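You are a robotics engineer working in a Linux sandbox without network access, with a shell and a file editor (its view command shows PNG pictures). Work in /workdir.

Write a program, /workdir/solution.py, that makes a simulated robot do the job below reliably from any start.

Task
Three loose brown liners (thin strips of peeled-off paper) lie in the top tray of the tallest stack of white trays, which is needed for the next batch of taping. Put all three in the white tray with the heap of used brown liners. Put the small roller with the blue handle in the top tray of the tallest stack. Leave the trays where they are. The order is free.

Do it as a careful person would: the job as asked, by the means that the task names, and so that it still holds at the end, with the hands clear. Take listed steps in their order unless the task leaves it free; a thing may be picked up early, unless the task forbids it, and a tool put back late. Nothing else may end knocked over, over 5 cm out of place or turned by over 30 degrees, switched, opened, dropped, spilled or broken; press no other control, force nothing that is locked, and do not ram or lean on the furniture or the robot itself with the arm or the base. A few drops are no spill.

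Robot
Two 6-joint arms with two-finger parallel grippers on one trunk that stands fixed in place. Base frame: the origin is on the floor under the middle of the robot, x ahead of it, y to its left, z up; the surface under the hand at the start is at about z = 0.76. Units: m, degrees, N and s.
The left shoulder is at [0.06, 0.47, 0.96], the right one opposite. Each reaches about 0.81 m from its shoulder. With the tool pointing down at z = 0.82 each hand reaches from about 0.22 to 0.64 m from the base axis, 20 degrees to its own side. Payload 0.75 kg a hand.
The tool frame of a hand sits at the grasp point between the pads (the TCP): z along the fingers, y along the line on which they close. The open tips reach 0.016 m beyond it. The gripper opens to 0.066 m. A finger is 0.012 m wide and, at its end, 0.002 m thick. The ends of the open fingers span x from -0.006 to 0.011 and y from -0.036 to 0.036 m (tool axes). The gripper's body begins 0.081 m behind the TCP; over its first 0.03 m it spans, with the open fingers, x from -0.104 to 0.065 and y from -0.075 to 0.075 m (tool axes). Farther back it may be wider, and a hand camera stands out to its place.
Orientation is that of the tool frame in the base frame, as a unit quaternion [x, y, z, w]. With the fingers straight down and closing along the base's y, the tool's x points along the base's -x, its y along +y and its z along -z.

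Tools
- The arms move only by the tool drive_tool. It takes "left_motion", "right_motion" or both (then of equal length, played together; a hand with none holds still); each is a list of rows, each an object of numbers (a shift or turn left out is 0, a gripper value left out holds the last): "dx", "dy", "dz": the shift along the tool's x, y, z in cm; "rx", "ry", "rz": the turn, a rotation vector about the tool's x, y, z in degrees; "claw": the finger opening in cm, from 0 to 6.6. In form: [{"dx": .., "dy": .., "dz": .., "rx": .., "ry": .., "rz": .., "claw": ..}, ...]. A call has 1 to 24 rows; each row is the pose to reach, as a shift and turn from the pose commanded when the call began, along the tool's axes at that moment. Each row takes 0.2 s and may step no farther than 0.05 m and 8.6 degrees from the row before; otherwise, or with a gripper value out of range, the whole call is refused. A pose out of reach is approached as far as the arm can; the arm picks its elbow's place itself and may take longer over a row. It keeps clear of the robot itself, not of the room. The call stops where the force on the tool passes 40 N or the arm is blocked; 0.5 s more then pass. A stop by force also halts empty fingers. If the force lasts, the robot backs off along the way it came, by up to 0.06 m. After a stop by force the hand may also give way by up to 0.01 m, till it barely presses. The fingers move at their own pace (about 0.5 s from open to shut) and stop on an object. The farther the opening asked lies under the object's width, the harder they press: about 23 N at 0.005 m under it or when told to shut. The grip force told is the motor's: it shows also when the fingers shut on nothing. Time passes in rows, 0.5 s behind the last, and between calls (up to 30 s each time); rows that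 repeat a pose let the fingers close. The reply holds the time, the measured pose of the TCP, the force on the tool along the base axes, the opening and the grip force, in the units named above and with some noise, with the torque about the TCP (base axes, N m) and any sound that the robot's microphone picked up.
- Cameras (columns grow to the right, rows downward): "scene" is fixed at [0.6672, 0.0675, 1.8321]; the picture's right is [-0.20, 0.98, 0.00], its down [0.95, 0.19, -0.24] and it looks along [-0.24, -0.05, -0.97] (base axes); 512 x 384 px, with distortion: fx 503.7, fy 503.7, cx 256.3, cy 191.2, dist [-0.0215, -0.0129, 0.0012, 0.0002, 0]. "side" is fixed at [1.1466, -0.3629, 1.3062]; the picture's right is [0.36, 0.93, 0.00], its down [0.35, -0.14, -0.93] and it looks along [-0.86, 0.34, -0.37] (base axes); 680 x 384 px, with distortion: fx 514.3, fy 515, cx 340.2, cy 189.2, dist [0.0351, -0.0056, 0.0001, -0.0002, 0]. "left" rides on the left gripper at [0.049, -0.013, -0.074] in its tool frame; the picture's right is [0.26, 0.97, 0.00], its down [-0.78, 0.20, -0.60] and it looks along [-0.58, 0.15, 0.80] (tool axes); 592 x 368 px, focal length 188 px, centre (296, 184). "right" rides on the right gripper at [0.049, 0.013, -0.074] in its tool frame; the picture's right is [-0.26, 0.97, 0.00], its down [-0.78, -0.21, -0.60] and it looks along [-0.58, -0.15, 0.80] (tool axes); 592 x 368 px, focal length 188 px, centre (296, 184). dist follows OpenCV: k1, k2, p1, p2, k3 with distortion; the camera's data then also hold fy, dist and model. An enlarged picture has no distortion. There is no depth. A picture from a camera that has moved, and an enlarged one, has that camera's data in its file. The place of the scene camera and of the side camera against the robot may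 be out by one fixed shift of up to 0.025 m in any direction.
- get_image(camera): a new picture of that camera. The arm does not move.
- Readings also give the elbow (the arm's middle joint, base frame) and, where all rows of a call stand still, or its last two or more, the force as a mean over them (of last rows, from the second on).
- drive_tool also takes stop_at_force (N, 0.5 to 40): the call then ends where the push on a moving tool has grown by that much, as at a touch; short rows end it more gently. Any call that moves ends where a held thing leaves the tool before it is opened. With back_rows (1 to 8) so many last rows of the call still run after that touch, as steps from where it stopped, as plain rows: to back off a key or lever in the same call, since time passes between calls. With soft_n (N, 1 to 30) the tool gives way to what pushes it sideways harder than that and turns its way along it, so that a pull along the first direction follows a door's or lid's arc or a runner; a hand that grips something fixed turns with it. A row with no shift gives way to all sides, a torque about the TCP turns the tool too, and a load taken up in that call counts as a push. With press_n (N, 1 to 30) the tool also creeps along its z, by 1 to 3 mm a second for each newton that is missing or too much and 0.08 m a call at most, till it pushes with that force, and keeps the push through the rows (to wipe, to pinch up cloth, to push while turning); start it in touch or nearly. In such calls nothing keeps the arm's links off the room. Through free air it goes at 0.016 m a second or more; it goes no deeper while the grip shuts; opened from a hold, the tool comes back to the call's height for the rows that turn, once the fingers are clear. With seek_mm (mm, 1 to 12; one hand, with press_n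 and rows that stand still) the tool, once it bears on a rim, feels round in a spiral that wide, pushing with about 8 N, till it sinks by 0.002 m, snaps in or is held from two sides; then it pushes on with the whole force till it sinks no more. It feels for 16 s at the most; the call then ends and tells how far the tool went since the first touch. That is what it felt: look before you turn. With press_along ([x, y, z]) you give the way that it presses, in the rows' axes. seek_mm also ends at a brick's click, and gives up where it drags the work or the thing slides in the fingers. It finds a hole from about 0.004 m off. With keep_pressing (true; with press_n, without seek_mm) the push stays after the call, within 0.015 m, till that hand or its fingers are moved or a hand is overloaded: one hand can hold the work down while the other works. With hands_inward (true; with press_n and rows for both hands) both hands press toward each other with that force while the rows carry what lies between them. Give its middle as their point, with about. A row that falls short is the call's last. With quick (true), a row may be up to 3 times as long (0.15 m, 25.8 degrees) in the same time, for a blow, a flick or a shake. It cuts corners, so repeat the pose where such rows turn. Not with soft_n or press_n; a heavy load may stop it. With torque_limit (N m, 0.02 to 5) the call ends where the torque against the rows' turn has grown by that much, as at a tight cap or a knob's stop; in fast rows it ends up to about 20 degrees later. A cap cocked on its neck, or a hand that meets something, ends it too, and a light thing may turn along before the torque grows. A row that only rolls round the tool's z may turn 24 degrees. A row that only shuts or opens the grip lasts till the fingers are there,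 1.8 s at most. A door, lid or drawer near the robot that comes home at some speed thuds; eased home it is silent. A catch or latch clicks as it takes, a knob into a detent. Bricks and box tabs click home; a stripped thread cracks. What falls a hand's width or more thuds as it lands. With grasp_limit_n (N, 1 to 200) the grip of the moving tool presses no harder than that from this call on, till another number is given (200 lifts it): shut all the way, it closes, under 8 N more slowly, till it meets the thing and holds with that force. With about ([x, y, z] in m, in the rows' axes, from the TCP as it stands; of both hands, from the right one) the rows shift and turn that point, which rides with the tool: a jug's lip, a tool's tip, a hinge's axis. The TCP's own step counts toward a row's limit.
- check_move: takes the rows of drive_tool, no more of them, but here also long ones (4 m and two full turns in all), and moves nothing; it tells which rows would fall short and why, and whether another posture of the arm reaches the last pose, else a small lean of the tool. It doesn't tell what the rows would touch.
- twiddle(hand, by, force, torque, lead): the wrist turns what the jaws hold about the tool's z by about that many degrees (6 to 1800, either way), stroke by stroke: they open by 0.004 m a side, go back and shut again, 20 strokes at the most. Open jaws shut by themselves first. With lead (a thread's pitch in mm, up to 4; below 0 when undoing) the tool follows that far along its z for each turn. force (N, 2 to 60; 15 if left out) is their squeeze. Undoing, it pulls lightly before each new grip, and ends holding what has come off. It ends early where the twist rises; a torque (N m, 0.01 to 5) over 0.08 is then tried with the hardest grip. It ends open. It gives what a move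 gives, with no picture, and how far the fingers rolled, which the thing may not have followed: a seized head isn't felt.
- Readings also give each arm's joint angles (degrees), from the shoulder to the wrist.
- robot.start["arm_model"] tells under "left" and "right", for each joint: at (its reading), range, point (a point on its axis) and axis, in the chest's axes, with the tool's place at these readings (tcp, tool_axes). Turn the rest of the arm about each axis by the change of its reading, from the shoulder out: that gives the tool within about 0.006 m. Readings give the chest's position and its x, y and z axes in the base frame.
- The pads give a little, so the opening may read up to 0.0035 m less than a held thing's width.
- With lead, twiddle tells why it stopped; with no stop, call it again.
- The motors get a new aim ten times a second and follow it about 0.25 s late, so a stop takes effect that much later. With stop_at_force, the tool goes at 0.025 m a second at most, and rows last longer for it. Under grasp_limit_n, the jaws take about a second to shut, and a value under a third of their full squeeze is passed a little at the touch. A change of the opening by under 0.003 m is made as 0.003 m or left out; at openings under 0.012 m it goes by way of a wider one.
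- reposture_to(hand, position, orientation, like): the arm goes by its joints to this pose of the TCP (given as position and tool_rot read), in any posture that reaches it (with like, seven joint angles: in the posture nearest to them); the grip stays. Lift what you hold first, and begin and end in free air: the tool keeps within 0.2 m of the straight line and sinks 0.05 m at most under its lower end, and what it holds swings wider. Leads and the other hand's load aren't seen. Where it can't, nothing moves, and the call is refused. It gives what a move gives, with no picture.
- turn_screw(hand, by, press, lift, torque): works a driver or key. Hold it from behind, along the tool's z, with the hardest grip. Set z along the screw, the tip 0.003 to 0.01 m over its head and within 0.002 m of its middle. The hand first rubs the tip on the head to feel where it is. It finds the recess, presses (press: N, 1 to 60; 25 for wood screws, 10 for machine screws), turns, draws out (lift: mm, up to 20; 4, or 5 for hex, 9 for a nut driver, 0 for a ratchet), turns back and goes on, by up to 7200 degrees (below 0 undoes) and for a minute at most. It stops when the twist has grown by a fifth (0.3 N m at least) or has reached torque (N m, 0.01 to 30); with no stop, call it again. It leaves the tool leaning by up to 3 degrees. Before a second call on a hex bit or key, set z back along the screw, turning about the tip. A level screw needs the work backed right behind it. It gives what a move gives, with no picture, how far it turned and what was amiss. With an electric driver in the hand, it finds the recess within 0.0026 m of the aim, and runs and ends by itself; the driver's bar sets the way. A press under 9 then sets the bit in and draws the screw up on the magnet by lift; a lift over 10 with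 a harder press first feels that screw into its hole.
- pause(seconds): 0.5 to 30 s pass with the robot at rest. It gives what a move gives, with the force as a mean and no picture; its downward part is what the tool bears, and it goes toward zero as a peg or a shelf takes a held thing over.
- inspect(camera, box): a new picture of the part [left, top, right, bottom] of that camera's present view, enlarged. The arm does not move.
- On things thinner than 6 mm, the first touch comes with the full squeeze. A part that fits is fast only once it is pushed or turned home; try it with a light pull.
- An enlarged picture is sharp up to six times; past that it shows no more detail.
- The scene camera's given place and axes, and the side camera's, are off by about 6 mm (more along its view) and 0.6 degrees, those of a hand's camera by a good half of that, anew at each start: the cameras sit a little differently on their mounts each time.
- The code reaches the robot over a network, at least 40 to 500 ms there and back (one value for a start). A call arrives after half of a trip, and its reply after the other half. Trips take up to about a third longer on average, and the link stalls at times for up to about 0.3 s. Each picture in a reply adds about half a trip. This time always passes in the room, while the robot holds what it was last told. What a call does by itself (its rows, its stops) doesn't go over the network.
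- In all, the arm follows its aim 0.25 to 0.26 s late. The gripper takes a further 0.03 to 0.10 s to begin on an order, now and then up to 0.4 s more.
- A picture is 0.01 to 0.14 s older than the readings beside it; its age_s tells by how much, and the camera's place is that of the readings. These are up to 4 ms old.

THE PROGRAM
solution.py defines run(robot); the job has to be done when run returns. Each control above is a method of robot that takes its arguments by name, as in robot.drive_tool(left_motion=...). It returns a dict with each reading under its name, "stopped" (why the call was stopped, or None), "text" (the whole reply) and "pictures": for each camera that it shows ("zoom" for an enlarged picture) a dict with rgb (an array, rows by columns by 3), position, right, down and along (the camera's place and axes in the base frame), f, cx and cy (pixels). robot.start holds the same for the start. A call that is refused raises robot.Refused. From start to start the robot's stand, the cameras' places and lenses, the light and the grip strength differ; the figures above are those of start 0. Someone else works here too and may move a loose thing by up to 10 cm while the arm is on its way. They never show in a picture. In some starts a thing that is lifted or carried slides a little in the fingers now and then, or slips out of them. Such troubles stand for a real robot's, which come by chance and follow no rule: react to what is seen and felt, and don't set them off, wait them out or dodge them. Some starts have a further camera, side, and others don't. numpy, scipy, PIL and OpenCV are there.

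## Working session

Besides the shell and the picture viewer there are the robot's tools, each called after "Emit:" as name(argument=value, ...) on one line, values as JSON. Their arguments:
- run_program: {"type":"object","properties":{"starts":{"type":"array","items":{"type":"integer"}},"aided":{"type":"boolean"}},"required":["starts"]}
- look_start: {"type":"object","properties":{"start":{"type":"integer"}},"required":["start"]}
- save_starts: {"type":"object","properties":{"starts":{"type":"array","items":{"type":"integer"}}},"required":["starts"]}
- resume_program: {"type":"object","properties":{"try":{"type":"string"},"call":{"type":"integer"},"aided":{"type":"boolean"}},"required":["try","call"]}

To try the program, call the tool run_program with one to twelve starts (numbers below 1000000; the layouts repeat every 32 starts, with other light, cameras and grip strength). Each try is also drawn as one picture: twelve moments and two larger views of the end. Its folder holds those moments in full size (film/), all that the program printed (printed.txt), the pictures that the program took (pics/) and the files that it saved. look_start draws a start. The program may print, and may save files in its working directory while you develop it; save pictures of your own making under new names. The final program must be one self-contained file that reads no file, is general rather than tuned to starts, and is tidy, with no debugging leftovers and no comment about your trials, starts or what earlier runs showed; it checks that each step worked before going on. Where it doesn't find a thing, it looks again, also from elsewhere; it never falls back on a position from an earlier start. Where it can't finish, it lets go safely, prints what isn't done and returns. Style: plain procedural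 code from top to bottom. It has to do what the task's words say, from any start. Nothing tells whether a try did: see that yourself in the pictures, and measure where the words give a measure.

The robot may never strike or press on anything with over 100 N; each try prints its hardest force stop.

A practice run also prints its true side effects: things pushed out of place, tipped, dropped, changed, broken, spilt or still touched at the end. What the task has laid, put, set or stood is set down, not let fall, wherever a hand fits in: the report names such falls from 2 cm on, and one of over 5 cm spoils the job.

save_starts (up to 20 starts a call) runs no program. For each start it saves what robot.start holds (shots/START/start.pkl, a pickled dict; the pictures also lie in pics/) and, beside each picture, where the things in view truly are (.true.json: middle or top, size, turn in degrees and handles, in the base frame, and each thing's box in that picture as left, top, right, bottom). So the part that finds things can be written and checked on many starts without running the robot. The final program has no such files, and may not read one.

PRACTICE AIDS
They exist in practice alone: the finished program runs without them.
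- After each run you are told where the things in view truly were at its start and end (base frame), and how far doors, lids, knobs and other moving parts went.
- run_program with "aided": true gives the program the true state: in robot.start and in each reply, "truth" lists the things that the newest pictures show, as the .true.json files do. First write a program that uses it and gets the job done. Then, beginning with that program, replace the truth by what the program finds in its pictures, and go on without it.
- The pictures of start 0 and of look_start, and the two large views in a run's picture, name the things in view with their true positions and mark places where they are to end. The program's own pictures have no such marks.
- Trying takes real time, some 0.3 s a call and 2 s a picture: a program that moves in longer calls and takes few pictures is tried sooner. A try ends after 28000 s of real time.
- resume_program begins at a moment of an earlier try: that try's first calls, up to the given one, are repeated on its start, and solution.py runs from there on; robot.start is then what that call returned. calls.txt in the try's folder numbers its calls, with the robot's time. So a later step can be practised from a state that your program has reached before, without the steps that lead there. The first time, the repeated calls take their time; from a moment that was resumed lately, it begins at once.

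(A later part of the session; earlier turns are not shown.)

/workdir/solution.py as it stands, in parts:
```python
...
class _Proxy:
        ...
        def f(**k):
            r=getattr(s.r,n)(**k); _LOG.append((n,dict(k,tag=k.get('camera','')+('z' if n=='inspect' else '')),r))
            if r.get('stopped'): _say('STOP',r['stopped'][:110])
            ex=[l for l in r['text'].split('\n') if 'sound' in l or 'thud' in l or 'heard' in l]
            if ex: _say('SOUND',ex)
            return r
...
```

Emit:
run_program(starts=[508364,724090,725510])

```text
start 508364: the program ran to its end; ended at 291 s after 171 calls; force stops 0; side effects: none; picture: runs/033_start508364/film.png
truly, at the start (base frame, m): used liner middle [0.464, 0.012, 0.92], its own corners [[0.478, 0.036, 0.922], [0.436, 0.005, 0.92], [0.449, -0.013, 0.92], [0.491, 0.019, 0.922]], 100% lying open; liner tray middle [0.529, 0.295, 0.768], turned -88.0 degrees; used liner middle [0.623, 0.009, 0.921], its own corners [[0.579, 0.035, 0.919], [0.652, -0.032, 0.926], [0.666, -0.016, 0.926], [0.593, 0.051, 0.919]], 100% lying open; used liner middle [0.467, -0.078, 0.921], its own corners [[0.462, -0.044, 0.92], [0.451, -0.107, 0.924], [0.473, -0.111, 0.924], [0.483, -0.048, 0.92]], 100% lying open; tape roller middle [0.488, -0.323, 0.811], turned -87.0 degrees; work tray middle [0.547, -0.027, 0.925], turned -89.0 degrees; battery tray middle [0.546, -0.027, 0.912], turned -89.0 degrees; battery tray middle [0.547, -0.027, 0.899], turned -89.0 degrees; battery tray middle [0.548, -0.027, 0.886], turned -89.0 degrees; battery tray middle [0.548, -0.027, 0.873], turned -89.0 degrees; battery tray middle [0.548, -0.027, 0.86], turned -89.0 degrees; battery tray middle [0.547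, -0.027, 0.847], turned -90.0 degrees; battery tray middle [0.548, -0.027, 0.834], turned -90.0 degrees; piece of clear film middle [0.389, 0.147, 0.767], its own corners [[0.373, 0.125, 0.763], [0.405, 0.133, 0.761], [0.406, 0.161, 0.76], [0.393, 0.147, 0.761]], 56% lying open; battery tray middle [0.549, -0.027, 0.821], turned -89.0 degrees; battery tray middle [0.548, -0.027, 0.808], turned -90.0 degrees
truly, at the end (base frame, m): used liner middle [0.406, 0.327, 0.769], its own corners [[0.399, 0.338, 0.763], [0.394, 0.306, 0.768], [0.413, 0.305, 0.764], [0.4, 0.342, 0.779]], 45% lying open; liner tray middle [0.528, 0.295, 0.768], turned -88.0 degrees; used liner middle [0.458, 0.293, 0.772], its own corners [[0.459, 0.341, 0.765], [0.441, 0.247, 0.782], [0.46, 0.242, 0.773], [0.467, 0.341, 0.763]], 79% lying open; used liner middle [0.45, 0.267, 0.768], its own corners [[0.431, 0.29, 0.779], [0.452, 0.238, 0.77], [0.473, 0.245, 0.766], [0.44, 0.293, 0.763]], 66% lying open; tape roller middle [0.442, -0.025, 0.929], turned -87.0 degrees; work tray middle [0.55, -0.028, 0.925], turned -89.0 degrees; large tray middle [0.553, 0.666, 0.795], turned -85.0 degrees; large battery tray middle [0.553, 0.666, 0.781], turned -85.0 degrees; large battery tray middle [0.552, 0.666, 0.768], turned -85.0 degrees
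truly, parts that move: roller wheel turns from 0 (shut) to 360 (open) degrees: -0 at the start, -0.7 to 3.9 on the way, 3.9 at the end; left margin of the part-used tape sheet turns from 0 (shut) to 90 (open) degrees: -0 at the start, -0 to -0 on the way, -0 at the end

start 724090: the program ran to its end; ended at 353 s after 172 calls; force stops 0; side effects: none; picture: runs/033_start724090/film.png
truly, at the start (base frame, m): used liner middle [0.309, 0.039, 0.92], its own corners [[0.324, 0.063, 0.922], [0.281, 0.033, 0.92], [0.293, 0.015, 0.92], [0.337, 0.045, 0.922]], 100% lying open; liner tray middle [0.382, 0.32, 0.768], turned -90.0 degrees; used liner middle [0.468, 0.032, 0.921], its own corners [[0.424, 0.059, 0.919], [0.496, -0.01, 0.926], [0.511, 0.006, 0.926], [0.44, 0.075, 0.919]], 100% lying open; used liner middle [0.31, -0.05, 0.921], its own corners [[0.305, -0.017, 0.92], [0.293, -0.079, 0.924], [0.315, -0.083, 0.924], [0.327, -0.021, 0.92]], 100% lying open; tape roller middle [0.324, -0.296, 0.811], turned -89.0 degrees; work tray middle [0.391, -0.002, 0.925], turned -91.0 degrees; battery tray middle [0.39, -0.002, 0.912], turned -91.0 degrees; battery tray middle [0.391, -0.001, 0.899], turned -91.0 degrees; battery tray middle [0.392, -0.001, 0.886], turned -91.0 degrees; battery tray middle [0.392, -0.002, 0.873], turned -91.0 degrees; battery tray middle [0.392, -0.002, 0.86], turned -91.0 degrees; battery tray middle [0.391, -0.002, 0.847], turned -91.0 degrees; battery tray middle [0.392, -0.002, 0.834], turned -91.0 degrees; battery tray middle [0.393, -0.002, 0.821], turned -91.0 degrees; battery tray middle [0.392, -0.002, 0.808], turned -91.0 degrees; battery tray middle [0.391, -0.002, 0.795], turned -91.0 degrees
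truly, at the end (base frame, m): used liner middle [0.312, 0.302, 0.768], its own corners [[0.308, 0.329, 0.764], [0.308, 0.276, 0.763], [0.318, 0.276, 0.763], [0.315, 0.329, 0.763]], 40% lying open; liner tray middle [0.381, 0.321, 0.768], turned -90.0 degrees; used liner middle [0.283, 0.332, 0.769], its own corners [[0.255, 0.293, 0.763], [0.317, 0.35, 0.776], [0.303, 0.361, 0.769], [0.24, 0.309, 0.763]], 79% lying open; used liner middle [0.3, 0.27, 0.77], its own corners [[0.278, 0.291, 0.768], [0.308, 0.251, 0.785], [0.327, 0.255, 0.774], [0.285, 0.295, 0.763]], 52% lying open; tape roller middle [0.282, 0.01, 0.928], turned -92.0 degrees; work tray middle [0.384, -0.002, 0.925], turned -91.0 degrees; large tray middle [0.417, 0.69, 0.795], turned -87.0 degrees; large battery tray middle [0.416, 0.691, 0.781], turned -87.0 degrees; large battery tray middle [0.415, 0.691, 0.768], turned -87.0 degrees; swollen battery pack middle [0.408, -0.544, 0.765], turned 3.0 degrees; plain battery pack middle [0.28, 0.997, 0.857], turned -91.0 degrees; laid tape strip middle [0.458, -0.502, 0.766], turned 3.0 degrees; laid tape strip middle [0.482, 0.926, 0.86], turned -91.0 degrees; left tray middle [0.388, 0.983, 0.859], turned -91.0 degrees; battery tray middle [0.387, 0.983, 0.846], turned -91.0 degrees; battery tray middle [0.387, 0.983, 0.833], turned -91.0 degrees
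truly, parts that move: roller wheel turns from 0 (shut) to 360 (open) degrees: -0 at the start, -0 to 17.8 on the way, 17.5 at the end; lead of pack b one one one turns from 0 (shut) to 90 (open) degrees: -0 at the start, -0 to -0 on the way, -0 at the end; left margin of the part-used tape sheet turns from 0 (shut) to 90 (open) degrees: -0 at the start, -0 to -0 on the way, -0 at the end

start 725510: the program ran to its end; ended at 338 s after 196 calls; force stops 0; side effects: none; picture: runs/033_start725510/film.png
truly, at the start (base frame, m): used liner middle [0.397, -0.073, 0.92], its own corners [[0.413, -0.05, 0.922], [0.369, -0.078, 0.92], [0.38, -0.097, 0.92], [0.425, -0.069, 0.922]], 100% lying open; liner tray middle [0.482, 0.204, 0.768], turned -92.0 degrees; used liner middle [0.555, -0.087, 0.921], its own corners [[0.513, -0.058, 0.919], [0.581, -0.13, 0.926], [0.597, -0.115, 0.926], [0.529, -0.043, 0.919]], 100% lying open; used liner middle [0.394, -0.163, 0.921], its own corners [[0.391, -0.129, 0.92], [0.376, -0.191, 0.924], [0.397, -0.196, 0.924], [0.412, -0.134, 0.92]], 100% lying open; tape roller middle [0.397, -0.409, 0.811], turned -92.0 degrees; work tray middle [0.477, -0.118, 0.925], turned -93.0 degrees; battery tray middle [0.476, -0.118, 0.912], turned -93.0 degrees; battery tray middle [0.477, -0.118, 0.899], turned -94.0 degrees; battery tray middle [0.478, -0.118, 0.886], turned -94.0 degrees; battery tray middle [0.479, -0.118, 0.873], turned -94.0 degrees; battery tray middle [0.478, -0.118, 0.86], turned -94.0 degrees; battery tray middle [0.477, -0.118, 0.847], turned -94.0 degrees; battery tray middle [0.478, -0.118, 0.834], turned -94.0 degrees; battery tray middle [0.479, -0.118, 0.821], turned -94.0 degrees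; battery tray middle [0.478, -0.118, 0.808], turned -94.0 degrees; battery tray middle [0.477, -0.118, 0.795], turned -93.0 degrees
truly, at the end (base frame, m): used liner middle [0.423, 0.224, 0.768], its own corners [[0.419, 0.25, 0.765], [0.414, 0.199, 0.763], [0.433, 0.198, 0.763], [0.424, 0.25, 0.765]], 61% lying open; liner tray middle [0.481, 0.204, 0.768], turned -92.0 degrees; used liner middle [0.39, 0.229, 0.771], its own corners [[0.388, 0.277, 0.784], [0.377, 0.199, 0.767], [0.387, 0.182, 0.767], [0.394, 0.277, 0.763]], 49% lying open; used liner middle [0.422, 0.182, 0.768], its own corners [[0.391, 0.176, 0.768], [0.449, 0.169, 0.769], [0.453, 0.191, 0.766], [0.391, 0.187, 0.768]], 71% lying open; tape roller middle [0.361, -0.113, 0.928], turned -94.0 degrees; work tray middle [0.464, -0.117, 0.925], turned -94.0 degrees; swollen battery pack middle [0.47, -0.661, 0.765], turned 0.0 degrees; side tray middle [0.196, 0.75, 0.698], turned -5.0 degrees; large tray middle [0.533, 0.572, 0.795], turned -89.0 degrees; large battery tray middle [0.532, 0.573, 0.781], turned -89.0 degrees; laid tape strip middle [0.522, -0.621, 0.766], turned 0.0 degrees; finished tray middle [0.487, -0.451, 0.807], turned -89.0 degrees; large battery tray middle [0.531, 0.573, 0.768], turned -89.0 degrees; battery tray middle [0.485, -0.451, 0.794], turned -89.0 degrees; left margin of the part-used tape sheet middle [0.503, -0.451, 0.802], turned to -0.0 degrees (shut 0.0, open 90.0); lead of pack b one one one middle [0.544, -0.598, 0.762], turned to -0.0 degrees (shut 0.0, open 90.0)
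truly, parts that move: roller wheel turns from 0 (shut) to 360 (open) degrees: -0 at the start, -0.3 to 0.4 on the way, -0.1 at the end; left margin of the part-used tape sheet turns from 0 (shut) to 90 (open) degrees: -0 at the start, -0 to -0 on the way, -0 at the end; lead of pack b one one one turns from 0 (shut) to 90 (open) degrees: -0 at the start, -0 to -0 on the way, -0 at the end
```

```bash
cd /workdir && grep -h "search_stack" runs/033_*/out.txt | cut -c1-150; cp dev/main.py dev/main_v9.py; cp dev/main.py solution.py; python - <<'EOF'
import ast,random,re
s=open('solution.py').read(); t=ast.parse(s)
print('unused:',[n for n in [f.name for f in t.body if isinstance(f,ast.FunctionDef)]+re.findall(r'^([A-Z_]+) =',s,re.M) if len(re.findall(r'\b'+n+r'\b',s))<2])
r=random.SystemRandom(); print([r.randrange(20000,999999) for _ in range(4)])
EOF
```

```text
70 search_stack () -> (<paper [0.452 0.004] z0.926 n808> <paper [0.607 0.   ] z0.926 n1381>) 
110 search_stack () -> (<paper [0.453 0.004] z0.926 n817>) 
93 search_stack () -> (<paper [0.299 0.045] z0.918 n836>) 
137 search_stack () -> (<paper [ 0.396 -0.086] z0.915 n1020>) 
unused: []
[948704, 446944, 346185, 233426]
```

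Emit:
run_program(starts=[184289,482670,791872,599397,448787,516770,532471,713091,948704,446944,346185,233426])

```text
start 184289: the program ran to its end; ended at 265 s after 146 calls; force stops 0; side effects: none; picture: runs/034_start184289/film.png
truly, at the start (base frame, m): used liner middle [0.392, 0.022, 0.92], its own corners [[0.409, 0.045, 0.922], [0.364, 0.018, 0.92], [0.376, -0.001, 0.92], [0.421, 0.027, 0.922]], 100% lying open; liner tray middle [0.482, 0.298, 0.768], turned -93.0 degrees; used liner middle [0.551, 0.006, 0.921], its own corners [[0.509, 0.035, 0.919], [0.576, -0.038, 0.926], [0.592, -0.023, 0.926], [0.525, 0.05, 0.919]], 100% lying open; used liner middle [0.388, -0.067, 0.921], its own corners [[0.386, -0.034, 0.92], [0.37, -0.095, 0.924], [0.391, -0.1, 0.924], [0.407, -0.039, 0.92]], 100% lying open; tape roller middle [0.387, -0.313, 0.811], turned -92.0 degrees; work tray middle [0.472, -0.024, 0.925], turned -94.0 degrees; battery tray middle [0.471, -0.024, 0.912], turned -94.0 degrees; battery tray middle [0.472, -0.023, 0.899], turned -94.0 degrees; battery tray middle [0.473, -0.023, 0.886], turned -94.0 degrees; battery tray middle [0.473, -0.023, 0.873], turned -94.0 degrees; battery tray middle [0.473, -0.023, 0.86], turned -94.0 degrees; battery tray middle [0.472, -0.023, 0.847], turned -95.0 degrees; battery tray middle [0.473, -0.024, 0.834], turned -95.0 degrees; battery tray middle [0.474, -0.024, 0.821], turned -94.0 degrees; battery tray middle [0.473, -0.024, 0.808], turned -95.0 degrees; battery tray middle [0.472, -0.024, 0.795], turned -94.0 degrees
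truly, at the end (base frame, m): used liner middle [0.388, 0.276, 0.771], its own corners [[0.407, 0.272, 0.776], [0.382, 0.297, 0.764], [0.374, 0.294, 0.764], [0.388, 0.27, 0.785]], 43% lying open; liner tray middle [0.482, 0.299, 0.768], turned -93.0 degrees; used liner middle [0.419, 0.307, 0.767], its own corners [[0.41, 0.356, 0.763], [0.415, 0.258, 0.764], [0.437, 0.262, 0.764], [0.429, 0.353, 0.763]], 82% lying open; used liner middle [0.38, 0.326, 0.768], its own corners [[0.378, 0.358, 0.771], [0.366, 0.299, 0.769], [0.388, 0.296, 0.768], [0.389, 0.354, 0.763]], 70% lying open; tape roller middle [0.367, -0.019, 0.929], turned -94.0 degrees; work tray middle [0.464, -0.023, 0.925], turned -94.0 degrees; swollen battery pack middle [0.456, -0.566, 0.765], turned 0.0 degrees; large tray middle [0.539, 0.666, 0.795], turned -90.0 degrees; large battery tray middle [0.538, 0.666, 0.781], turned -90.0 degrees; laid tape strip middle [0.509, -0.527, 0.766], turned 0.0 degrees; plain battery pack middle [0.42, 0.98, 0.857], turned -94.0 degrees; large battery tray middle [0.537, 0.666, 0.768], turned -90.0 degrees; side tray middle [0.205, 0.849, 0.698], turned -6.0 degrees; lead of pack b one one one middle [0.531, -0.504, 0.762], turned to -0.0 degrees (shut 0.0, open 90.0); backing paper middle [0.426, 1.016, 0.862], its own corners [[0.476, 1.187, 0.815], [0.281, 0.899, 0.834], [0.372, 0.831, 0.869], [0.577, 1.122, 0.834]], 98% lying open
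truly, parts that move: roller wheel turns from 0 (shut) to 360 (open) degrees: -0 at the start, -0 to 1 on the way, 1 at the end; lead of pack b one one one turns from 0 (shut) to 90 (open) degrees: -0 at the start, -0 to -0 on the way, -0 at the end; left margin of the part-used tape sheet turns from 0 (shut) to 90 (open) degrees: -0 at the start, -0 to -0 on the way, -0 at the end

start 482670: the program ran to its end; ended at 260 s after 139 calls; force stops 0; side effects: none; picture: runs/034_start482670/film.png
truly, at the start (base frame, m): used liner middle [0.335, 0.033, 0.92], its own corners [[0.352, 0.056, 0.922], [0.307, 0.029, 0.92], [0.318, 0.01, 0.92], [0.363, 0.037, 0.922]], 100% lying open; liner tray middle [0.429, 0.308, 0.768], turned -94.0 degrees; used liner middle [0.493, 0.014, 0.921], its own corners [[0.452, 0.044, 0.919], [0.517, -0.03, 0.926], [0.534, -0.015, 0.926], [0.468, 0.059, 0.919]], 100% lying open; used liner middle [0.329, -0.056, 0.921], its own corners [[0.327, -0.022, 0.92], [0.31, -0.084, 0.924], [0.332, -0.089, 0.924], [0.349, -0.028, 0.92]], 100% lying open; tape roller middle [0.325, -0.302, 0.811], turned -93.0 degrees; work tray middle [0.414, -0.014, 0.925], turned -95.0 degrees; battery tray middle [0.413, -0.014, 0.912], turned -95.0 degrees; battery tray middle [0.414, -0.013, 0.899], turned -95.0 degrees; battery tray middle [0.415, -0.014, 0.886], turned -95.0 degrees; battery tray middle [0.415, -0.014, 0.873], turned -95.0 degrees; battery tray middle [0.415, -0.014, 0.86], turned -95.0 degrees; battery tray middle [0.414, -0.014, 0.847], turned -96.0 degrees; battery tray middle [0.415, -0.014, 0.834], turned -96.0 degrees; battery tray middle [0.416, -0.014, 0.821], turned -95.0 degrees; battery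 tray middle [0.415, -0.014, 0.808], turned -96.0 degrees; battery tray middle [0.414, -0.014, 0.795], turned -95.0 degrees
truly, at the end (base frame, m): used liner middle [0.357, 0.38, 0.768], its own corners [[0.383, 0.387, 0.763], [0.33, 0.381, 0.763], [0.33, 0.374, 0.765], [0.383, 0.373, 0.763]], 49% lying open; liner tray middle [0.429, 0.308, 0.768], turned -94.0 degrees; used liner middle [0.364, 0.314, 0.771], its own corners [[0.353, 0.356, 0.773], [0.386, 0.302, 0.786], [0.392, 0.292, 0.767], [0.369, 0.354, 0.763]], 60% lying open; used liner middle [0.334, 0.291, 0.77], its own corners [[0.313, 0.303, 0.778], [0.342, 0.294, 0.782], [0.353, 0.293, 0.763], [0.332, 0.309, 0.774]], 57% lying open; tape roller middle [0.319, 0.003, 0.928], turned -99.0 degrees; work tray middle [0.412, -0.014, 0.925], turned -95.0 degrees; swollen battery pack middle [0.39, -0.556, 0.765], turned -1.0 degrees; large tray middle [0.492, 0.674, 0.795], turned -91.0 degrees; large battery tray middle [0.491, 0.675, 0.781], turned -91.0 degrees; laid tape strip middle [0.443, -0.518, 0.766], turned -1.0 degrees; lead of pack b one one one middle [0.466, -0.495, 0.762], turned to -0.0 degrees (shut 0.0, open 90.0); finished tray middle [0.404, -0.347, 0.807], turned -90.0 degrees; left margin of the part-used tape sheet middle [0.424, -0.348, 0.802], turned to -0.0 degrees (shut 0.0, open 90.0); battery tray middle [0.405, -0.347, 0.794], turned -90.0 degrees
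truly, parts that move: roller wheel turns from 0 (shut) to 360 (open) degrees: -0 at the start, -0.6 to 0.8 on the way, 0.8 at the end; left margin of the part-used tape sheet turns from 0 (shut) to 90 (open) degrees: -0 at the start, -0 to -0 on the way, -0 at the end; lead of pack b one one one turns from 0 (shut) to 90 (open) degrees: -0 at the start, -0 to -0 on the way, -0 at the end

start 791872: the program ran to its end; ended at 308 s after 152 calls; force stops 0; side effects: none; picture: runs/034_start791872/film.png
truly, at the start (base frame, m): used liner middle [0.358, 0.003, 0.92], its own corners [[0.373, 0.027, 0.922], [0.33, -0.004, 0.92], [0.343, -0.022, 0.92], [0.386, 0.009, 0.922]], 100% lying open; liner tray middle [0.428, 0.284, 0.768], turned -89.0 degrees; used liner middle [0.517, -0.003, 0.921], its own corners [[0.473, 0.024, 0.919], [0.545, -0.044, 0.926], [0.56, -0.028, 0.926], [0.488, 0.04, 0.919]], 100% lying open; used liner middle [0.36, -0.087, 0.921], its own corners [[0.355, -0.054, 0.92], [0.343, -0.116, 0.924], [0.365, -0.12, 0.924], [0.377, -0.058, 0.92]], 100% lying open; tape roller middle [0.376, -0.332, 0.811], turned -88.0 degrees; work tray middle [0.441, -0.038, 0.925], turned -90.0 degrees; battery tray middle [0.44, -0.038, 0.912], turned -90.0 degrees; battery tray middle [0.441, -0.037, 0.899], turned -90.0 degrees; battery tray middle [0.441, -0.037, 0.886], turned -90.0 degrees; battery tray middle [0.442, -0.037, 0.873], turned -90.0 degrees; battery tray middle [0.441, -0.037, 0.86], turned -90.0 degrees; battery tray middle [0.441, -0.037, 0.847], turned -91.0 degrees; battery tray middle [0.441, -0.037, 0.834], turned -91.0 degrees; battery tray middle [0.442, -0.037, 0.821], turned -90.0 degrees; battery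 tray middle [0.441, -0.038, 0.808], turned -91.0 degrees; battery tray middle [0.44, -0.038, 0.795], turned -90.0 degrees
truly, at the end (base frame, m): used liner middle [0.341, 0.309, 0.768], its own corners [[0.332, 0.334, 0.764], [0.342, 0.283, 0.763], [0.353, 0.285, 0.764], [0.339, 0.336, 0.764]], 48% lying open; liner tray middle [0.427, 0.285, 0.768], turned -89.0 degrees; used liner middle [0.361, 0.272, 0.769], its own corners [[0.36, 0.32, 0.763], [0.355, 0.25, 0.787], [0.371, 0.242, 0.774], [0.382, 0.314, 0.763]], 73% lying open; used liner middle [0.351, 0.234, 0.771], its own corners [[0.325, 0.249, 0.768], [0.365, 0.229, 0.789], [0.379, 0.232, 0.772], [0.332, 0.255, 0.763]], 50% lying open; tape roller middle [0.341, -0.026, 0.928], turned -94.0 degrees; work tray middle [0.44, -0.037, 0.925], turned -90.0 degrees; laid tape strip middle [0.358, 0.908, 0.86], turned -90.0 degrees; large tray middle [0.459, 0.655, 0.795], turned -86.0 degrees; large battery tray middle [0.458, 0.656, 0.781], turned -86.0 degrees; large battery tray middle [0.457, 0.655, 0.768], turned -86.0 degrees; plain battery pack middle [0.318, 0.96, 0.857], turned -90.0 degrees; swollen battery pack middle [0.463, -0.58, 0.765], turned 4.0 degrees; left tray middle [0.426, 0.947, 0.859], turned -90.0 degrees; backing paper middle [0.322, 0.997, 0.862], its own corners [[0.359, 1.171, 0.815], [0.185, 0.869, 0.834], [0.281, 0.808, 0.869], [0.465, 1.113, 0.834]], 98% lying open; battery tray middle [0.426, 0.947, 0.846], turned -90.0 degrees; battery tray middle [0.425, 0.947, 0.833], turned -90.0 degrees
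truly, parts that move: roller wheel turns from 0 (shut) to 360 (open) degrees: -0 at the start, -2.4 to -0 on the way, -2.4 at the end; left margin of the part-used tape sheet turns from 0 (shut) to 90 (open) degrees: -0 at the start, -0 to -0 on the way, -0 at the end

start 599397: the program ran to its end; ended at 486 s after 289 calls; force stops 0; side effects: none; picture: runs/034_start599397/film.png
truly, at the start (base frame, m): used liner middle [0.457, 0.001, 0.92], its own corners [[0.475, 0.023, 0.922], [0.428, -0.002, 0.92], [0.439, -0.021, 0.92], [0.485, 0.003, 0.922]], 100% lying open; liner tray middle [0.564, 0.271, 0.768], turned -97.0 degrees; used liner middle [0.614, -0.026, 0.921], its own corners [[0.574, 0.006, 0.919], [0.636, -0.071, 0.926], [0.653, -0.057, 0.926], [0.591, 0.02, 0.919]], 100% lying open; used liner middle [0.447, -0.088, 0.921], its own corners [[0.447, -0.055, 0.92], [0.427, -0.115, 0.924], [0.448, -0.122, 0.924], [0.467, -0.061, 0.92]], 100% lying open; tape roller middle [0.431, -0.334, 0.811], turned -96.0 degrees; work tray middle [0.534, -0.05, 0.925], turned -98.0 degrees; battery tray middle [0.533, -0.05, 0.912], turned -98.0 degrees; battery tray middle [0.534, -0.05, 0.899], turned -98.0 degrees; battery tray middle [0.534, -0.05, 0.886], turned -98.0 degrees; battery tray middle [0.535, -0.05, 0.873], turned -98.0 degrees; battery tray middle [0.534, -0.05, 0.86], turned -98.0 degrees; battery tray middle [0.533, -0.05, 0.847], turned -98.0 degrees; battery tray middle [0.534, -0.05, 0.834], turned -98.0 degrees; piece of clear film middle [0.403, 0.145, 0.767], its own corners [[0.384, 0.127, 0.763], [0.417, 0.129, 0.761], [0.422, 0.156, 0.76], [0.407, 0.145, 0.761]], 56% lying open; battery tray middle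 [0.535, -0.05, 0.821], turned -98.0 degrees; battery tray middle [0.534, -0.05, 0.808], turned -98.0 degrees
truly, at the end (base frame, m): used liner middle [0.458, 0.324, 0.767], its own corners [[0.455, 0.301, 0.77], [0.472, 0.345, 0.763], [0.475, 0.339, 0.775], [0.452, 0.303, 0.773]], 52% lying open; liner tray middle [0.563, 0.271, 0.768], turned -97.0 degrees; used liner middle [0.492, 0.28, 0.772], its own corners [[0.498, 0.326, 0.764], [0.477, 0.234, 0.783], [0.489, 0.23, 0.766], [0.498, 0.326, 0.763]], 60% lying open; used liner middle [0.478, 0.249, 0.768], its own corners [[0.465, 0.279, 0.763], [0.485, 0.218, 0.763], [0.489, 0.22, 0.763], [0.471, 0.28, 0.763]], 36% lying open; tape roller middle [0.429, -0.023, 0.928], turned -97.0 degrees; work tray middle [0.525, -0.048, 0.925], turned -97.0 degrees; swollen battery pack middle [0.484, -0.591, 0.765], turned -4.0 degrees; side tray middle [0.322, 0.838, 0.698], turned -10.0 degrees; laid tape strip middle [0.538, -0.555, 0.766], turned -4.0 degrees
truly, parts that move: roller wheel turns from 0 (shut) to 360 (open) degrees: -0 at the start, -4.1 to 1.8 on the way, -3.5 at the end; left margin of the part-used tape sheet turns from 0 (shut) to 90 (open) degrees: -0 at the start, -0 to -0 on the way, -0 at the end

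start 448787: the program ran to its end; ended at 239 s after 139 calls; force stops 0; side effects: none; picture: runs/034_start448787/film.png
truly, at the start (base frame, m): used liner middle [0.39, 0.022, 0.92], its own corners [[0.406, 0.045, 0.922], [0.362, 0.016, 0.92], [0.373, -0.002, 0.92], [0.418, 0.026, 0.922]], 100% lying open; liner tray middle [0.473, 0.3, 0.768], turned -92.0 degrees; used liner middle [0.548, 0.009, 0.921], its own corners [[0.506, 0.037, 0.919], [0.574, -0.034, 0.926], [0.59, -0.019, 0.926], [0.522, 0.052, 0.919]], 100% lying open; used liner middle [0.388, -0.068, 0.921], its own corners [[0.384, -0.035, 0.92], [0.37, -0.096, 0.924], [0.391, -0.101, 0.924], [0.406, -0.04, 0.92]], 100% lying open; tape roller middle [0.392, -0.314, 0.811], turned -91.0 degrees; work tray middle [0.471, -0.023, 0.925], turned -93.0 degrees; battery tray middle [0.469, -0.023, 0.912], turned -93.0 degrees; battery tray middle [0.47, -0.022, 0.899], turned -93.0 degrees; battery tray middle [0.471, -0.022, 0.886], turned -93.0 degrees; battery tray middle [0.472, -0.022, 0.873], turned -93.0 degrees; battery tray middle [0.471, -0.022, 0.86], turned -93.0 degrees; battery tray middle [0.47, -0.022, 0.847], turned -93.0 degrees; battery tray middle [0.471, -0.023, 0.834], turned -93.0 degrees; battery tray middle [0.472, -0.023, 0.821], turned -93.0 degrees; battery tray middle [0.471, -0.023, 0.808], turned -93.0 degrees; battery tray middle [0.47, -0.023, 0.795], turned -93.0 degrees
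truly, at the end (base frame, m): used liner middle [0.374, 0.264, 0.769], its own corners [[0.389, 0.246, 0.771], [0.373, 0.289, 0.763], [0.366, 0.288, 0.763], [0.373, 0.252, 0.782]], 42% lying open; liner tray middle [0.473, 0.3, 0.768], turned -92.0 degrees; used liner middle [0.412, 0.297, 0.77], its own corners [[0.397, 0.343, 0.763], [0.42, 0.26, 0.789], [0.438, 0.265, 0.778], [0.417, 0.343, 0.764]], 73% lying open; used liner middle [0.382, 0.319, 0.768], its own corners [[0.386, 0.349, 0.764], [0.373, 0.292, 0.777], [0.394, 0.293, 0.769], [0.392, 0.347, 0.763]], 65% lying open; tape roller middle [0.368, -0.013, 0.928], turned -94.0 degrees; work tray middle [0.469, -0.022, 0.924], turned -92.0 degrees; large tray middle [0.522, 0.668, 0.795], turned -89.0 degrees; swollen battery pack middle [0.467, -0.565, 0.765], turned 1.0 degrees; large battery tray middle [0.521, 0.669, 0.781], turned -89.0 degrees; large battery tray middle [0.52, 0.669, 0.768], turned -89.0 degrees; side tray middle [0.184, 0.844, 0.698], turned -5.0 degrees; laid tape strip middle [0.518, -0.525, 0.766], turned 1.0 degrees
truly, parts that move: roller wheel turns from 0 (shut) to 360 (open) degrees: -0 at the start, -0 to 3.1 on the way, 2.5 at the end; left margin of the part-used tape sheet turns from 0 (shut) to 90 (open) degrees: -0 at the start, -0 to -0 on the way, -0 at the end

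start 516770: the program ran to its end; ended at 257 s after 141 calls; force stops 0; side effects: none; picture: runs/034_start516770/film.png
truly, at the start (base frame, m): used liner middle [0.329, 0.018, 0.92], its own corners [[0.345, 0.041, 0.922], [0.3, 0.014, 0.92], [0.312, -0.005, 0.92], [0.357, 0.023, 0.922]], 100% lying open; liner tray middle [0.419, 0.294, 0.768], turned -93.0 degrees; used liner middle [0.487, 0.001, 0.921], its own corners [[0.445, 0.031, 0.919], [0.512, -0.042, 0.926], [0.528, -0.028, 0.926], [0.462, 0.046, 0.919]], 100% lying open; used liner middle [0.324, -0.071, 0.921], its own corners [[0.322, -0.038, 0.92], [0.306, -0.099, 0.924], [0.327, -0.105, 0.924], [0.343, -0.043, 0.92]], 100% lying open; tape roller middle [0.323, -0.317, 0.811], turned -93.0 degrees; work tray middle [0.408, -0.028, 0.925], turned -94.0 degrees; battery tray middle [0.407, -0.028, 0.912], turned -94.0 degrees; battery tray middle [0.408, -0.028, 0.899], turned -95.0 degrees; battery tray middle [0.409, -0.028, 0.886], turned -95.0 degrees; battery tray middle [0.41, -0.028, 0.873], turned -95.0 degrees; battery tray middle [0.409, -0.028, 0.86], turned -95.0 degrees; battery tray middle [0.408, -0.028, 0.847], turned -95.0 degrees; battery tray middle [0.409, -0.028, 0.834], turned -95.0 degrees; battery tray middle [0.41, -0.028, 0.821], turned -95.0 degrees; piece of clear film middle [0.267, 0.159, 0.767], its own corners [[0.248, 0.139, 0.763], [0.281, 0.144, 0.761], [0.285, 0.172, 0.76], [0.27, 0.159, 0.761]], 56% lying open; used liner middle [0.455, 0.281, 0.768], its own corners [[0.471, 0.308, 0.773], [0.425, 0.269, 0.769], [0.44, 0.253, 0.766], [0.485, 0.291, 0.769]], 100% lying open
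truly, at the end (base frame, m): used liner middle [0.328, 0.278, 0.771], its own corners [[0.347, 0.272, 0.776], [0.324, 0.3, 0.763], [0.316, 0.298, 0.764], [0.328, 0.271, 0.786]], 42% lying open; liner tray middle [0.419, 0.294, 0.768], turned -93.0 degrees; used liner middle [0.367, 0.301, 0.773], its own corners [[0.382, 0.333, 0.788], [0.385, 0.279, 0.783], [0.383, 0.269, 0.763], [0.39, 0.329, 0.768]], 51% lying open; used liner middle [0.333, 0.23, 0.77], its own corners [[0.313, 0.237, 0.782], [0.344, 0.234, 0.784], [0.35, 0.239, 0.764], [0.321, 0.246, 0.764]], 41% lying open; tape roller middle [0.306, -0.004, 0.928], turned -94.0 degrees; work tray middle [0.407, -0.028, 0.925], turned -94.0 degrees; swollen battery pack middle [0.391, -0.571, 0.765], turned -1.0 degrees; large tray middle [0.478, 0.661, 0.795], turned -90.0 degrees; laid tape strip middle [0.443, -0.532, 0.766], turned -1.0 degrees; lead of pack b one one one middle [0.466, -0.509, 0.762], turned to -0.0 degrees (shut 0.0, open 90.0); finished tray middle [0.411, -0.361, 0.807], turned -90.0 degrees; left margin of the part-used tape sheet middle [0.427, -0.362, 0.802], turned to -0.0 degrees (shut 0.0, open 90.0); battery tray middle [0.409, -0.361, 0.794], turned -90.0 degrees; battery tray middle [0.408, -0.361, 0.781], turned -90.0 degrees
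truly, parts that move: lead of pack b one zero two turns from 0 (shut) to 90 (open) degrees: -0.8 at the start, -0.8 to -0.8 on the way, -0.8 at the end; roller wheel turns from 0 (shut) to 360 (open) degrees: -0 at the start, -0.9 to 0.4 on the way, 0.1 at the end; lead of pack b one one one turns from 0 (shut) to 90 (open) degrees: -0 at the start, -0 to -0 on the way, -0 at the end; left margin of the part-used tape sheet turns from 0 (shut) to 90 (open) degrees: -0 at the start, -0 to -0 on the way, -0 at the end

start 532471: the program ran to its end; ended at 361 s after 192 calls; force stops 0; side effects: none; picture: runs/034_start532471/film.png
truly, at the start (base frame, m): used liner middle [0.389, 0.036, 0.92], its own corners [[0.402, 0.061, 0.922], [0.362, 0.027, 0.92], [0.376, 0.011, 0.92], [0.416, 0.045, 0.922]], 100% lying open; liner tray middle [0.436, 0.323, 0.768], turned -84.0 degrees; used liner middle [0.548, 0.044, 0.921], its own corners [[0.503, 0.067, 0.919], [0.58, 0.005, 0.926], [0.594, 0.022, 0.926], [0.516, 0.084, 0.919]], 100% lying open; used liner middle [0.399, -0.053, 0.921], its own corners [[0.391, -0.02, 0.92], [0.385, -0.083, 0.924], [0.407, -0.086, 0.924], [0.413, -0.022, 0.92]], 100% lying open; tape roller middle [0.436, -0.296, 0.811], turned -84.0 degrees; work tray middle [0.475, 0.003, 0.925], turned -85.0 degrees; battery tray middle [0.474, 0.003, 0.912], turned -85.0 degrees; battery tray middle [0.475, 0.003, 0.899], turned -86.0 degrees; battery tray middle [0.476, 0.003, 0.886], turned -86.0 degrees; battery tray middle [0.476, 0.003, 0.873], turned -86.0 degrees; battery tray middle [0.476, 0.003, 0.86], turned -86.0 degrees; battery tray middle [0.475, 0.003, 0.847], turned -86.0 degrees; battery tray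 middle [0.476, 0.003, 0.834], turned -86.0 degrees; battery tray middle [0.477, 0.003, 0.821], turned -86.0 degrees; battery tray middle [0.476, 0.003, 0.808], turned -86.0 degrees; battery tray middle [0.475, 0.003, 0.795], turned -86.0 degrees
truly, at the end (base frame, m): used liner middle [0.347, 0.312, 0.767], its own corners [[0.322, 0.321, 0.763], [0.368, 0.295, 0.764], [0.37, 0.299, 0.764], [0.329, 0.331, 0.763]], 52% lying open; liner tray middle [0.435, 0.323, 0.768], turned -84.0 degrees; used liner middle [0.36, 0.343, 0.773], its own corners [[0.328, 0.366, 0.769], [0.352, 0.315, 0.777], [0.369, 0.311, 0.79], [0.334, 0.362, 0.79]], 52% lying open; used liner middle [0.351, 0.261, 0.769], its own corners [[0.322, 0.267, 0.765], [0.376, 0.251, 0.78], [0.378, 0.271, 0.771], [0.325, 0.273, 0.763]], 61% lying open; tape roller middle [0.378, 0.005, 0.928], turned -87.0 degrees; work tray middle [0.475, 0.002, 0.925], turned -86.0 degrees; large tray middle [0.436, 0.694, 0.795], turned -81.0 degrees; large battery tray middle [0.435, 0.695, 0.781], turned -81.0 degrees; laid tape strip middle [0.314, 0.938, 0.86], turned -85.0 degrees; large battery tray middle [0.434, 0.695, 0.768], turned -81.0 degrees; plain battery pack middle [0.27, 0.987, 0.857], turned -85.0 degrees; left tray middle [0.379, 0.983, 0.859], turned -85.0 degrees; battery tray middle [0.379, 0.983, 0.846], turned -86.0 degrees; backing paper middle [0.271, 1.024, 0.862], its own corners [[0.294, 1.2, 0.815], [0.146, 0.885, 0.834], [0.246, 0.832, 0.869], [0.404, 1.151, 0.834]], 98% lying open; battery tray middle [0.378, 0.983, 0.833], turned -86.0 degrees; battery tray middle [0.379, 0.983, 0.82], turned -86.0 degrees
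truly, parts that move: roller wheel turns from 0 (shut) to 360 (open) degrees: -0 at the start, -0.5 to 5.7 on the way, 0.2 at the end; left margin of the part-used tape sheet turns from 0 (shut) to 90 (open) degrees: -0 at the start, -0 to -0 on the way, -0 at the end; lead of pack b one one one turns from 0 (shut) to 90 (open) degrees: -0 at the start, -0 to -0 on the way, -0 at the end

start 713091: the program ran to its end; ended at 282 s after 140 calls; force stops 0; side effects: none; picture: runs/034_start713091/film.png
truly, at the start (base frame, m): used liner middle [0.346, 0.039, 0.92], its own corners [[0.362, 0.062, 0.922], [0.317, 0.034, 0.92], [0.329, 0.015, 0.92], [0.374, 0.044, 0.922]], 100% lying open; liner tray middle [0.43, 0.316, 0.768], turned -92.0 degrees; used liner middle [0.504, 0.025, 0.921], its own corners [[0.462, 0.054, 0.919], [0.53, -0.018, 0.926], [0.546, -0.003, 0.926], [0.478, 0.069, 0.919]], 100% lying open; used liner middle [0.343, -0.051, 0.921], its own corners [[0.34, -0.017, 0.92], [0.325, -0.079, 0.924], [0.346, -0.084, 0.924], [0.361, -0.022, 0.92]], 100% lying open; tape roller middle [0.346, -0.297, 0.811], turned -92.0 degrees; work tray middle [0.426, -0.006, 0.925], turned -93.0 degrees; battery tray middle [0.425, -0.006, 0.912], turned -93.0 degrees; battery tray middle [0.426, -0.005, 0.899], turned -93.0 degrees; battery tray middle [0.427, -0.005, 0.886], turned -93.0 degrees; battery tray middle [0.427, -0.006, 0.873], turned -93.0 degrees; battery tray middle [0.427, -0.006, 0.86], turned -93.0 degrees; battery tray middle [0.426, -0.006, 0.847], turned -94.0 degrees; battery tray middle [0.427, -0.006, 0.834], turned -94.0 degrees; battery tray middle [0.428, -0.006, 0.821], turned -93.0 degrees; battery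 tray middle [0.427, -0.006, 0.808], turned -94.0 degrees; battery tray middle [0.426, -0.006, 0.795], turned -93.0 degrees
truly, at the end (base frame, m): used liner middle [0.363, 0.382, 0.771], its own corners [[0.379, 0.396, 0.777], [0.341, 0.386, 0.763], [0.34, 0.379, 0.764], [0.37, 0.38, 0.787]], 44% lying open; liner tray middle [0.43, 0.317, 0.768], turned -92.0 degrees; used liner middle [0.329, 0.336, 0.769], its own corners [[0.335, 0.385, 0.767], [0.306, 0.293, 0.763], [0.327, 0.286, 0.763], [0.352, 0.379, 0.772]], 82% lying open; used liner middle [0.347, 0.28, 0.773], its own corners [[0.354, 0.307, 0.775], [0.336, 0.268, 0.789], [0.355, 0.26, 0.784], [0.361, 0.302, 0.775]], 48% lying open; tape roller middle [0.328, 0.008, 0.929], turned -92.0 degrees; work tray middle [0.423, -0.008, 0.925], turned -93.0 degrees; swollen battery pack middle [0.42, -0.549, 0.765], turned 0.0 degrees; large tray middle [0.481, 0.685, 0.795], turned -89.0 degrees; large battery tray middle [0.48, 0.685, 0.781], turned -89.0 degrees; laid tape strip middle [0.393, 0.943, 0.86], turned -93.0 degrees; large battery tray middle [0.479, 0.685, 0.768], turned -89.0 degrees; laid tape strip middle [0.471, -0.509, 0.766], turned 0.0 degrees; plain battery pack middle [0.357, 0.997, 0.857], turned -93.0 degrees; lead of pack b one one one middle [0.494, -0.485, 0.762], turned to -0.0 degrees (shut 0.0, open 90.0); left tray middle [0.464, 0.979, 0.859], turned -93.0 degrees; backing paper middle [0.362, 1.033, 0.862], its own corners [[0.409, 1.205, 0.815], [0.219, 0.913, 0.834], [0.311, 0.847, 0.869], [0.511, 1.142, 0.834]], 98% lying open
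truly, parts that move: lead of pack b one zero two turns from 0 (shut) to 90 (open) degrees: -0.8 at the start, -0.8 to -0.8 on the way, -0.8 at the end; roller wheel turns from 0 (shut) to 360 (open) degrees: -0 at the start, -0 to 0.5 on the way, 0.2 at the end; lead of pack b one one one turns from 0 (shut) to 90 (open) degrees: -0 at the start, -0 to -0 on the way, -0 at the end; left margin of the part-used tape sheet turns from 0 (shut) to 90 (open) degrees: -0 at the start, -0 to -0 on the way, -0 at the end

start 948704: the program ran to its end; ended at 249 s after 140 calls; force stops 0; side effects: none; picture: runs/034_start948704/film.png
truly, at the start (base frame, m): used liner middle [0.358, 0.003, 0.92], its own corners [[0.373, 0.027, 0.922], [0.33, -0.004, 0.92], [0.343, -0.022, 0.92], [0.386, 0.009, 0.922]], 100% lying open; liner tray middle [0.428, 0.284, 0.768], turned -89.0 degrees; used liner middle [0.517, -0.003, 0.921], its own corners [[0.473, 0.024, 0.919], [0.545, -0.044, 0.926], [0.56, -0.028, 0.926], [0.488, 0.04, 0.919]], 100% lying open; used liner middle [0.36, -0.087, 0.921], its own corners [[0.355, -0.054, 0.92], [0.343, -0.116, 0.924], [0.365, -0.12, 0.924], [0.377, -0.058, 0.92]], 100% lying open; tape roller middle [0.376, -0.332, 0.811], turned -88.0 degrees; work tray middle [0.441, -0.038, 0.925], turned -90.0 degrees; battery tray middle [0.44, -0.038, 0.912], turned -90.0 degrees; battery tray middle [0.441, -0.037, 0.899], turned -90.0 degrees; battery tray middle [0.441, -0.037, 0.886], turned -90.0 degrees; battery tray middle [0.442, -0.037, 0.873], turned -90.0 degrees; battery tray middle [0.441, -0.037, 0.86], turned -90.0 degrees; battery tray middle [0.441, -0.037, 0.847], turned -91.0 degrees; battery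 tray middle [0.441, -0.037, 0.834], turned -91.0 degrees; battery tray middle [0.442, -0.037, 0.821], turned -90.0 degrees; battery tray middle [0.441, -0.038, 0.808], turned -91.0 degrees; battery tray middle [0.44, -0.038, 0.795], turned -90.0 degrees
truly, at the end (base frame, m): used liner middle [0.352, 0.265, 0.767], its own corners [[0.333, 0.284, 0.764], [0.363, 0.24, 0.764], [0.373, 0.248, 0.763], [0.337, 0.287, 0.764]], 56% lying open; liner tray middle [0.427, 0.284, 0.768], turned -89.0 degrees; used liner middle [0.374, 0.296, 0.773], its own corners [[0.376, 0.341, 0.779], [0.394, 0.27, 0.786], [0.394, 0.265, 0.764], [0.384, 0.337, 0.763]], 53% lying open; used liner middle [0.339, 0.308, 0.77], its own corners [[0.33, 0.33, 0.78], [0.353, 0.302, 0.779], [0.35, 0.289, 0.763], [0.349, 0.327, 0.771]], 65% lying open; tape roller middle [0.335, -0.028, 0.928], turned -93.0 degrees; work tray middle [0.434, -0.037, 0.924], turned -91.0 degrees; large tray middle [0.459, 0.655, 0.795], turned -86.0 degrees; large battery tray middle [0.458, 0.656, 0.781], turned -86.0 degrees; large battery tray middle [0.457, 0.655, 0.768], turned -86.0 degrees; swollen battery pack middle [0.463, -0.58, 0.765], turned 4.0 degrees; laid tape strip middle [0.513, -0.537, 0.766], turned 4.0 degrees; lead of pack b one one one middle [0.533, -0.513, 0.762], turned to -0.0 degrees (shut 0.0, open 90.0); finished tray middle [0.459, -0.371, 0.807], turned -85.0 degrees
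truly, parts that move: lead of pack b one zero two turns from 0 (shut) to 90 (open) degrees: -0.8 at the start, -0.8 to -0.8 on the way, -0.8 at the end; roller wheel turns from 0 (shut) to 360 (open) degrees: -0 at the start, -1.4 to -0 on the way, -0.4 at the end; lead of pack b one one one turns from 0 (shut) to 90 (open) degrees: -0 at the start, -0 to -0 on the way, -0 at the end; left margin of the part-used tape sheet turns from 0 (shut) to 90 (open) degrees: -0 at the start, -0 to -0 on the way, -0 at the end

start 446944: the program ran to its end; ended at 254 s after 144 calls; force stops 0; side effects: none; picture: runs/034_start446944/film.png
truly, at the start (base frame, m): used liner middle [0.358, 0.003, 0.92], its own corners [[0.373, 0.027, 0.922], [0.33, -0.004, 0.92], [0.343, -0.022, 0.92], [0.386, 0.009, 0.922]], 100% lying open; liner tray middle [0.428, 0.284, 0.768], turned -89.0 degrees; used liner middle [0.517, -0.003, 0.921], its own corners [[0.473, 0.024, 0.919], [0.545, -0.044, 0.926], [0.56, -0.028, 0.926], [0.488, 0.04, 0.919]], 100% lying open; used liner middle [0.36, -0.087, 0.921], its own corners [[0.355, -0.054, 0.92], [0.343, -0.116, 0.924], [0.365, -0.12, 0.924], [0.377, -0.058, 0.92]], 100% lying open; tape roller middle [0.376, -0.332, 0.811], turned -88.0 degrees; work tray middle [0.441, -0.038, 0.925], turned -90.0 degrees; battery tray middle [0.44, -0.038, 0.912], turned -90.0 degrees; battery tray middle [0.441, -0.037, 0.899], turned -90.0 degrees; battery tray middle [0.441, -0.037, 0.886], turned -90.0 degrees; battery tray middle [0.442, -0.037, 0.873], turned -90.0 degrees; battery tray middle [0.441, -0.037, 0.86], turned -90.0 degrees; battery tray middle [0.441, -0.037, 0.847], turned -91.0 degrees; battery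 tray middle [0.441, -0.037, 0.834], turned -91.0 degrees; battery tray middle [0.442, -0.037, 0.821], turned -90.0 degrees; battery tray middle [0.441, -0.038, 0.808], turned -91.0 degrees; battery tray middle [0.44, -0.038, 0.795], turned -90.0 degrees
truly, at the end (base frame, m): used liner middle [0.338, 0.322, 0.77], its own corners [[0.325, 0.311, 0.77], [0.349, 0.32, 0.782], [0.358, 0.333, 0.77], [0.325, 0.329, 0.776]], 39% lying open; liner tray middle [0.427, 0.285, 0.768], turned -89.0 degrees; used liner middle [0.342, 0.251, 0.768], its own corners [[0.303, 0.278, 0.763], [0.369, 0.21, 0.764], [0.384, 0.226, 0.767], [0.314, 0.29, 0.763]], 77% lying open; used liner middle [0.362, 0.275, 0.771], its own corners [[0.349, 0.302, 0.767], [0.371, 0.264, 0.788], [0.383, 0.259, 0.77], [0.359, 0.302, 0.763]], 40% lying open; tape roller middle [0.342, -0.029, 0.928], turned -92.0 degrees; work tray middle [0.439, -0.037, 0.925], turned -90.0 degrees; laid tape strip middle [0.358, 0.908, 0.86], turned -90.0 degrees; large tray middle [0.459, 0.655, 0.795], turned -86.0 degrees; large battery tray middle [0.458, 0.656, 0.781], turned -86.0 degrees; large battery tray middle [0.457, 0.655, 0.768], turned -86.0 degrees; plain battery pack middle [0.318, 0.96, 0.857], turned -90.0 degrees; swollen battery pack middle [0.463, -0.58, 0.765], turned 4.0 degrees; left tray middle [0.426, 0.947, 0.859], turned -90.0 degrees; backing paper middle [0.322, 0.997, 0.862], its own corners [[0.359, 1.171, 0.815], [0.185, 0.869, 0.834], [0.281, 0.808, 0.869], [0.465, 1.113, 0.834]], 98% lying open; battery tray middle [0.426, 0.947, 0.846], turned -90.0 degrees; laid tape strip middle [0.521, 0.891, 0.86], turned -90.0 degrees
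truly, parts that move: lead of pack b one zero two turns from 0 (shut) to 90 (open) degrees: -0.8 at the start, -0.8 to -0.8 on the way, -0.8 at the end; roller wheel turns from 0 (shut) to 360 (open) degrees: -0 at the start, -0 to 0.3 on the way, 0.2 at the end; left margin of the part-used tape sheet turns from 0 (shut) to 90 (open) degrees: -0 at the start, -0 to -0 on the way, -0 at the end

start 346185: the program ran to its end; ended at 274 s after 144 calls; force stops 0; side effects: none; picture: runs/034_start346185/film.png
truly, at the start (base frame, m): used liner middle [0.318, -0.005, 0.92], its own corners [[0.333, 0.019, 0.922], [0.29, -0.011, 0.92], [0.302, -0.029, 0.92], [0.345, 0.001, 0.922]], 100% lying open; liner tray middle [0.39, 0.276, 0.768], turned -90.0 degrees; used liner middle [0.477, -0.012, 0.921], its own corners [[0.433, 0.015, 0.919], [0.504, -0.054, 0.926], [0.52, -0.038, 0.926], [0.449, 0.03, 0.919]], 100% lying open; used liner middle [0.319, -0.095, 0.921], its own corners [[0.314, -0.061, 0.92], [0.302, -0.124, 0.924], [0.324, -0.128, 0.924], [0.336, -0.066, 0.92]], 100% lying open; tape roller middle [0.333, -0.34, 0.811], turned -89.0 degrees; work tray middle [0.4, -0.046, 0.925], turned -91.0 degrees; battery tray middle [0.399, -0.046, 0.912], turned -91.0 degrees; battery tray middle [0.4, -0.046, 0.899], turned -91.0 degrees; battery tray middle [0.401, -0.046, 0.886], turned -91.0 degrees; battery tray middle [0.401, -0.046, 0.873], turned -91.0 degrees; battery tray middle [0.401, -0.046, 0.86], turned -91.0 degrees; battery tray middle [0.4, -0.046, 0.847], turned -91.0 degrees; battery tray middle [0.401, -0.046, 0.834], turned -91.0 degrees; battery tray middle [0.402, -0.046, 0.821], turned -91.0 degrees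; battery tray middle [0.401, -0.046, 0.808], turned -91.0 degrees; battery tray middle [0.4, -0.046, 0.795], turned -91.0 degrees
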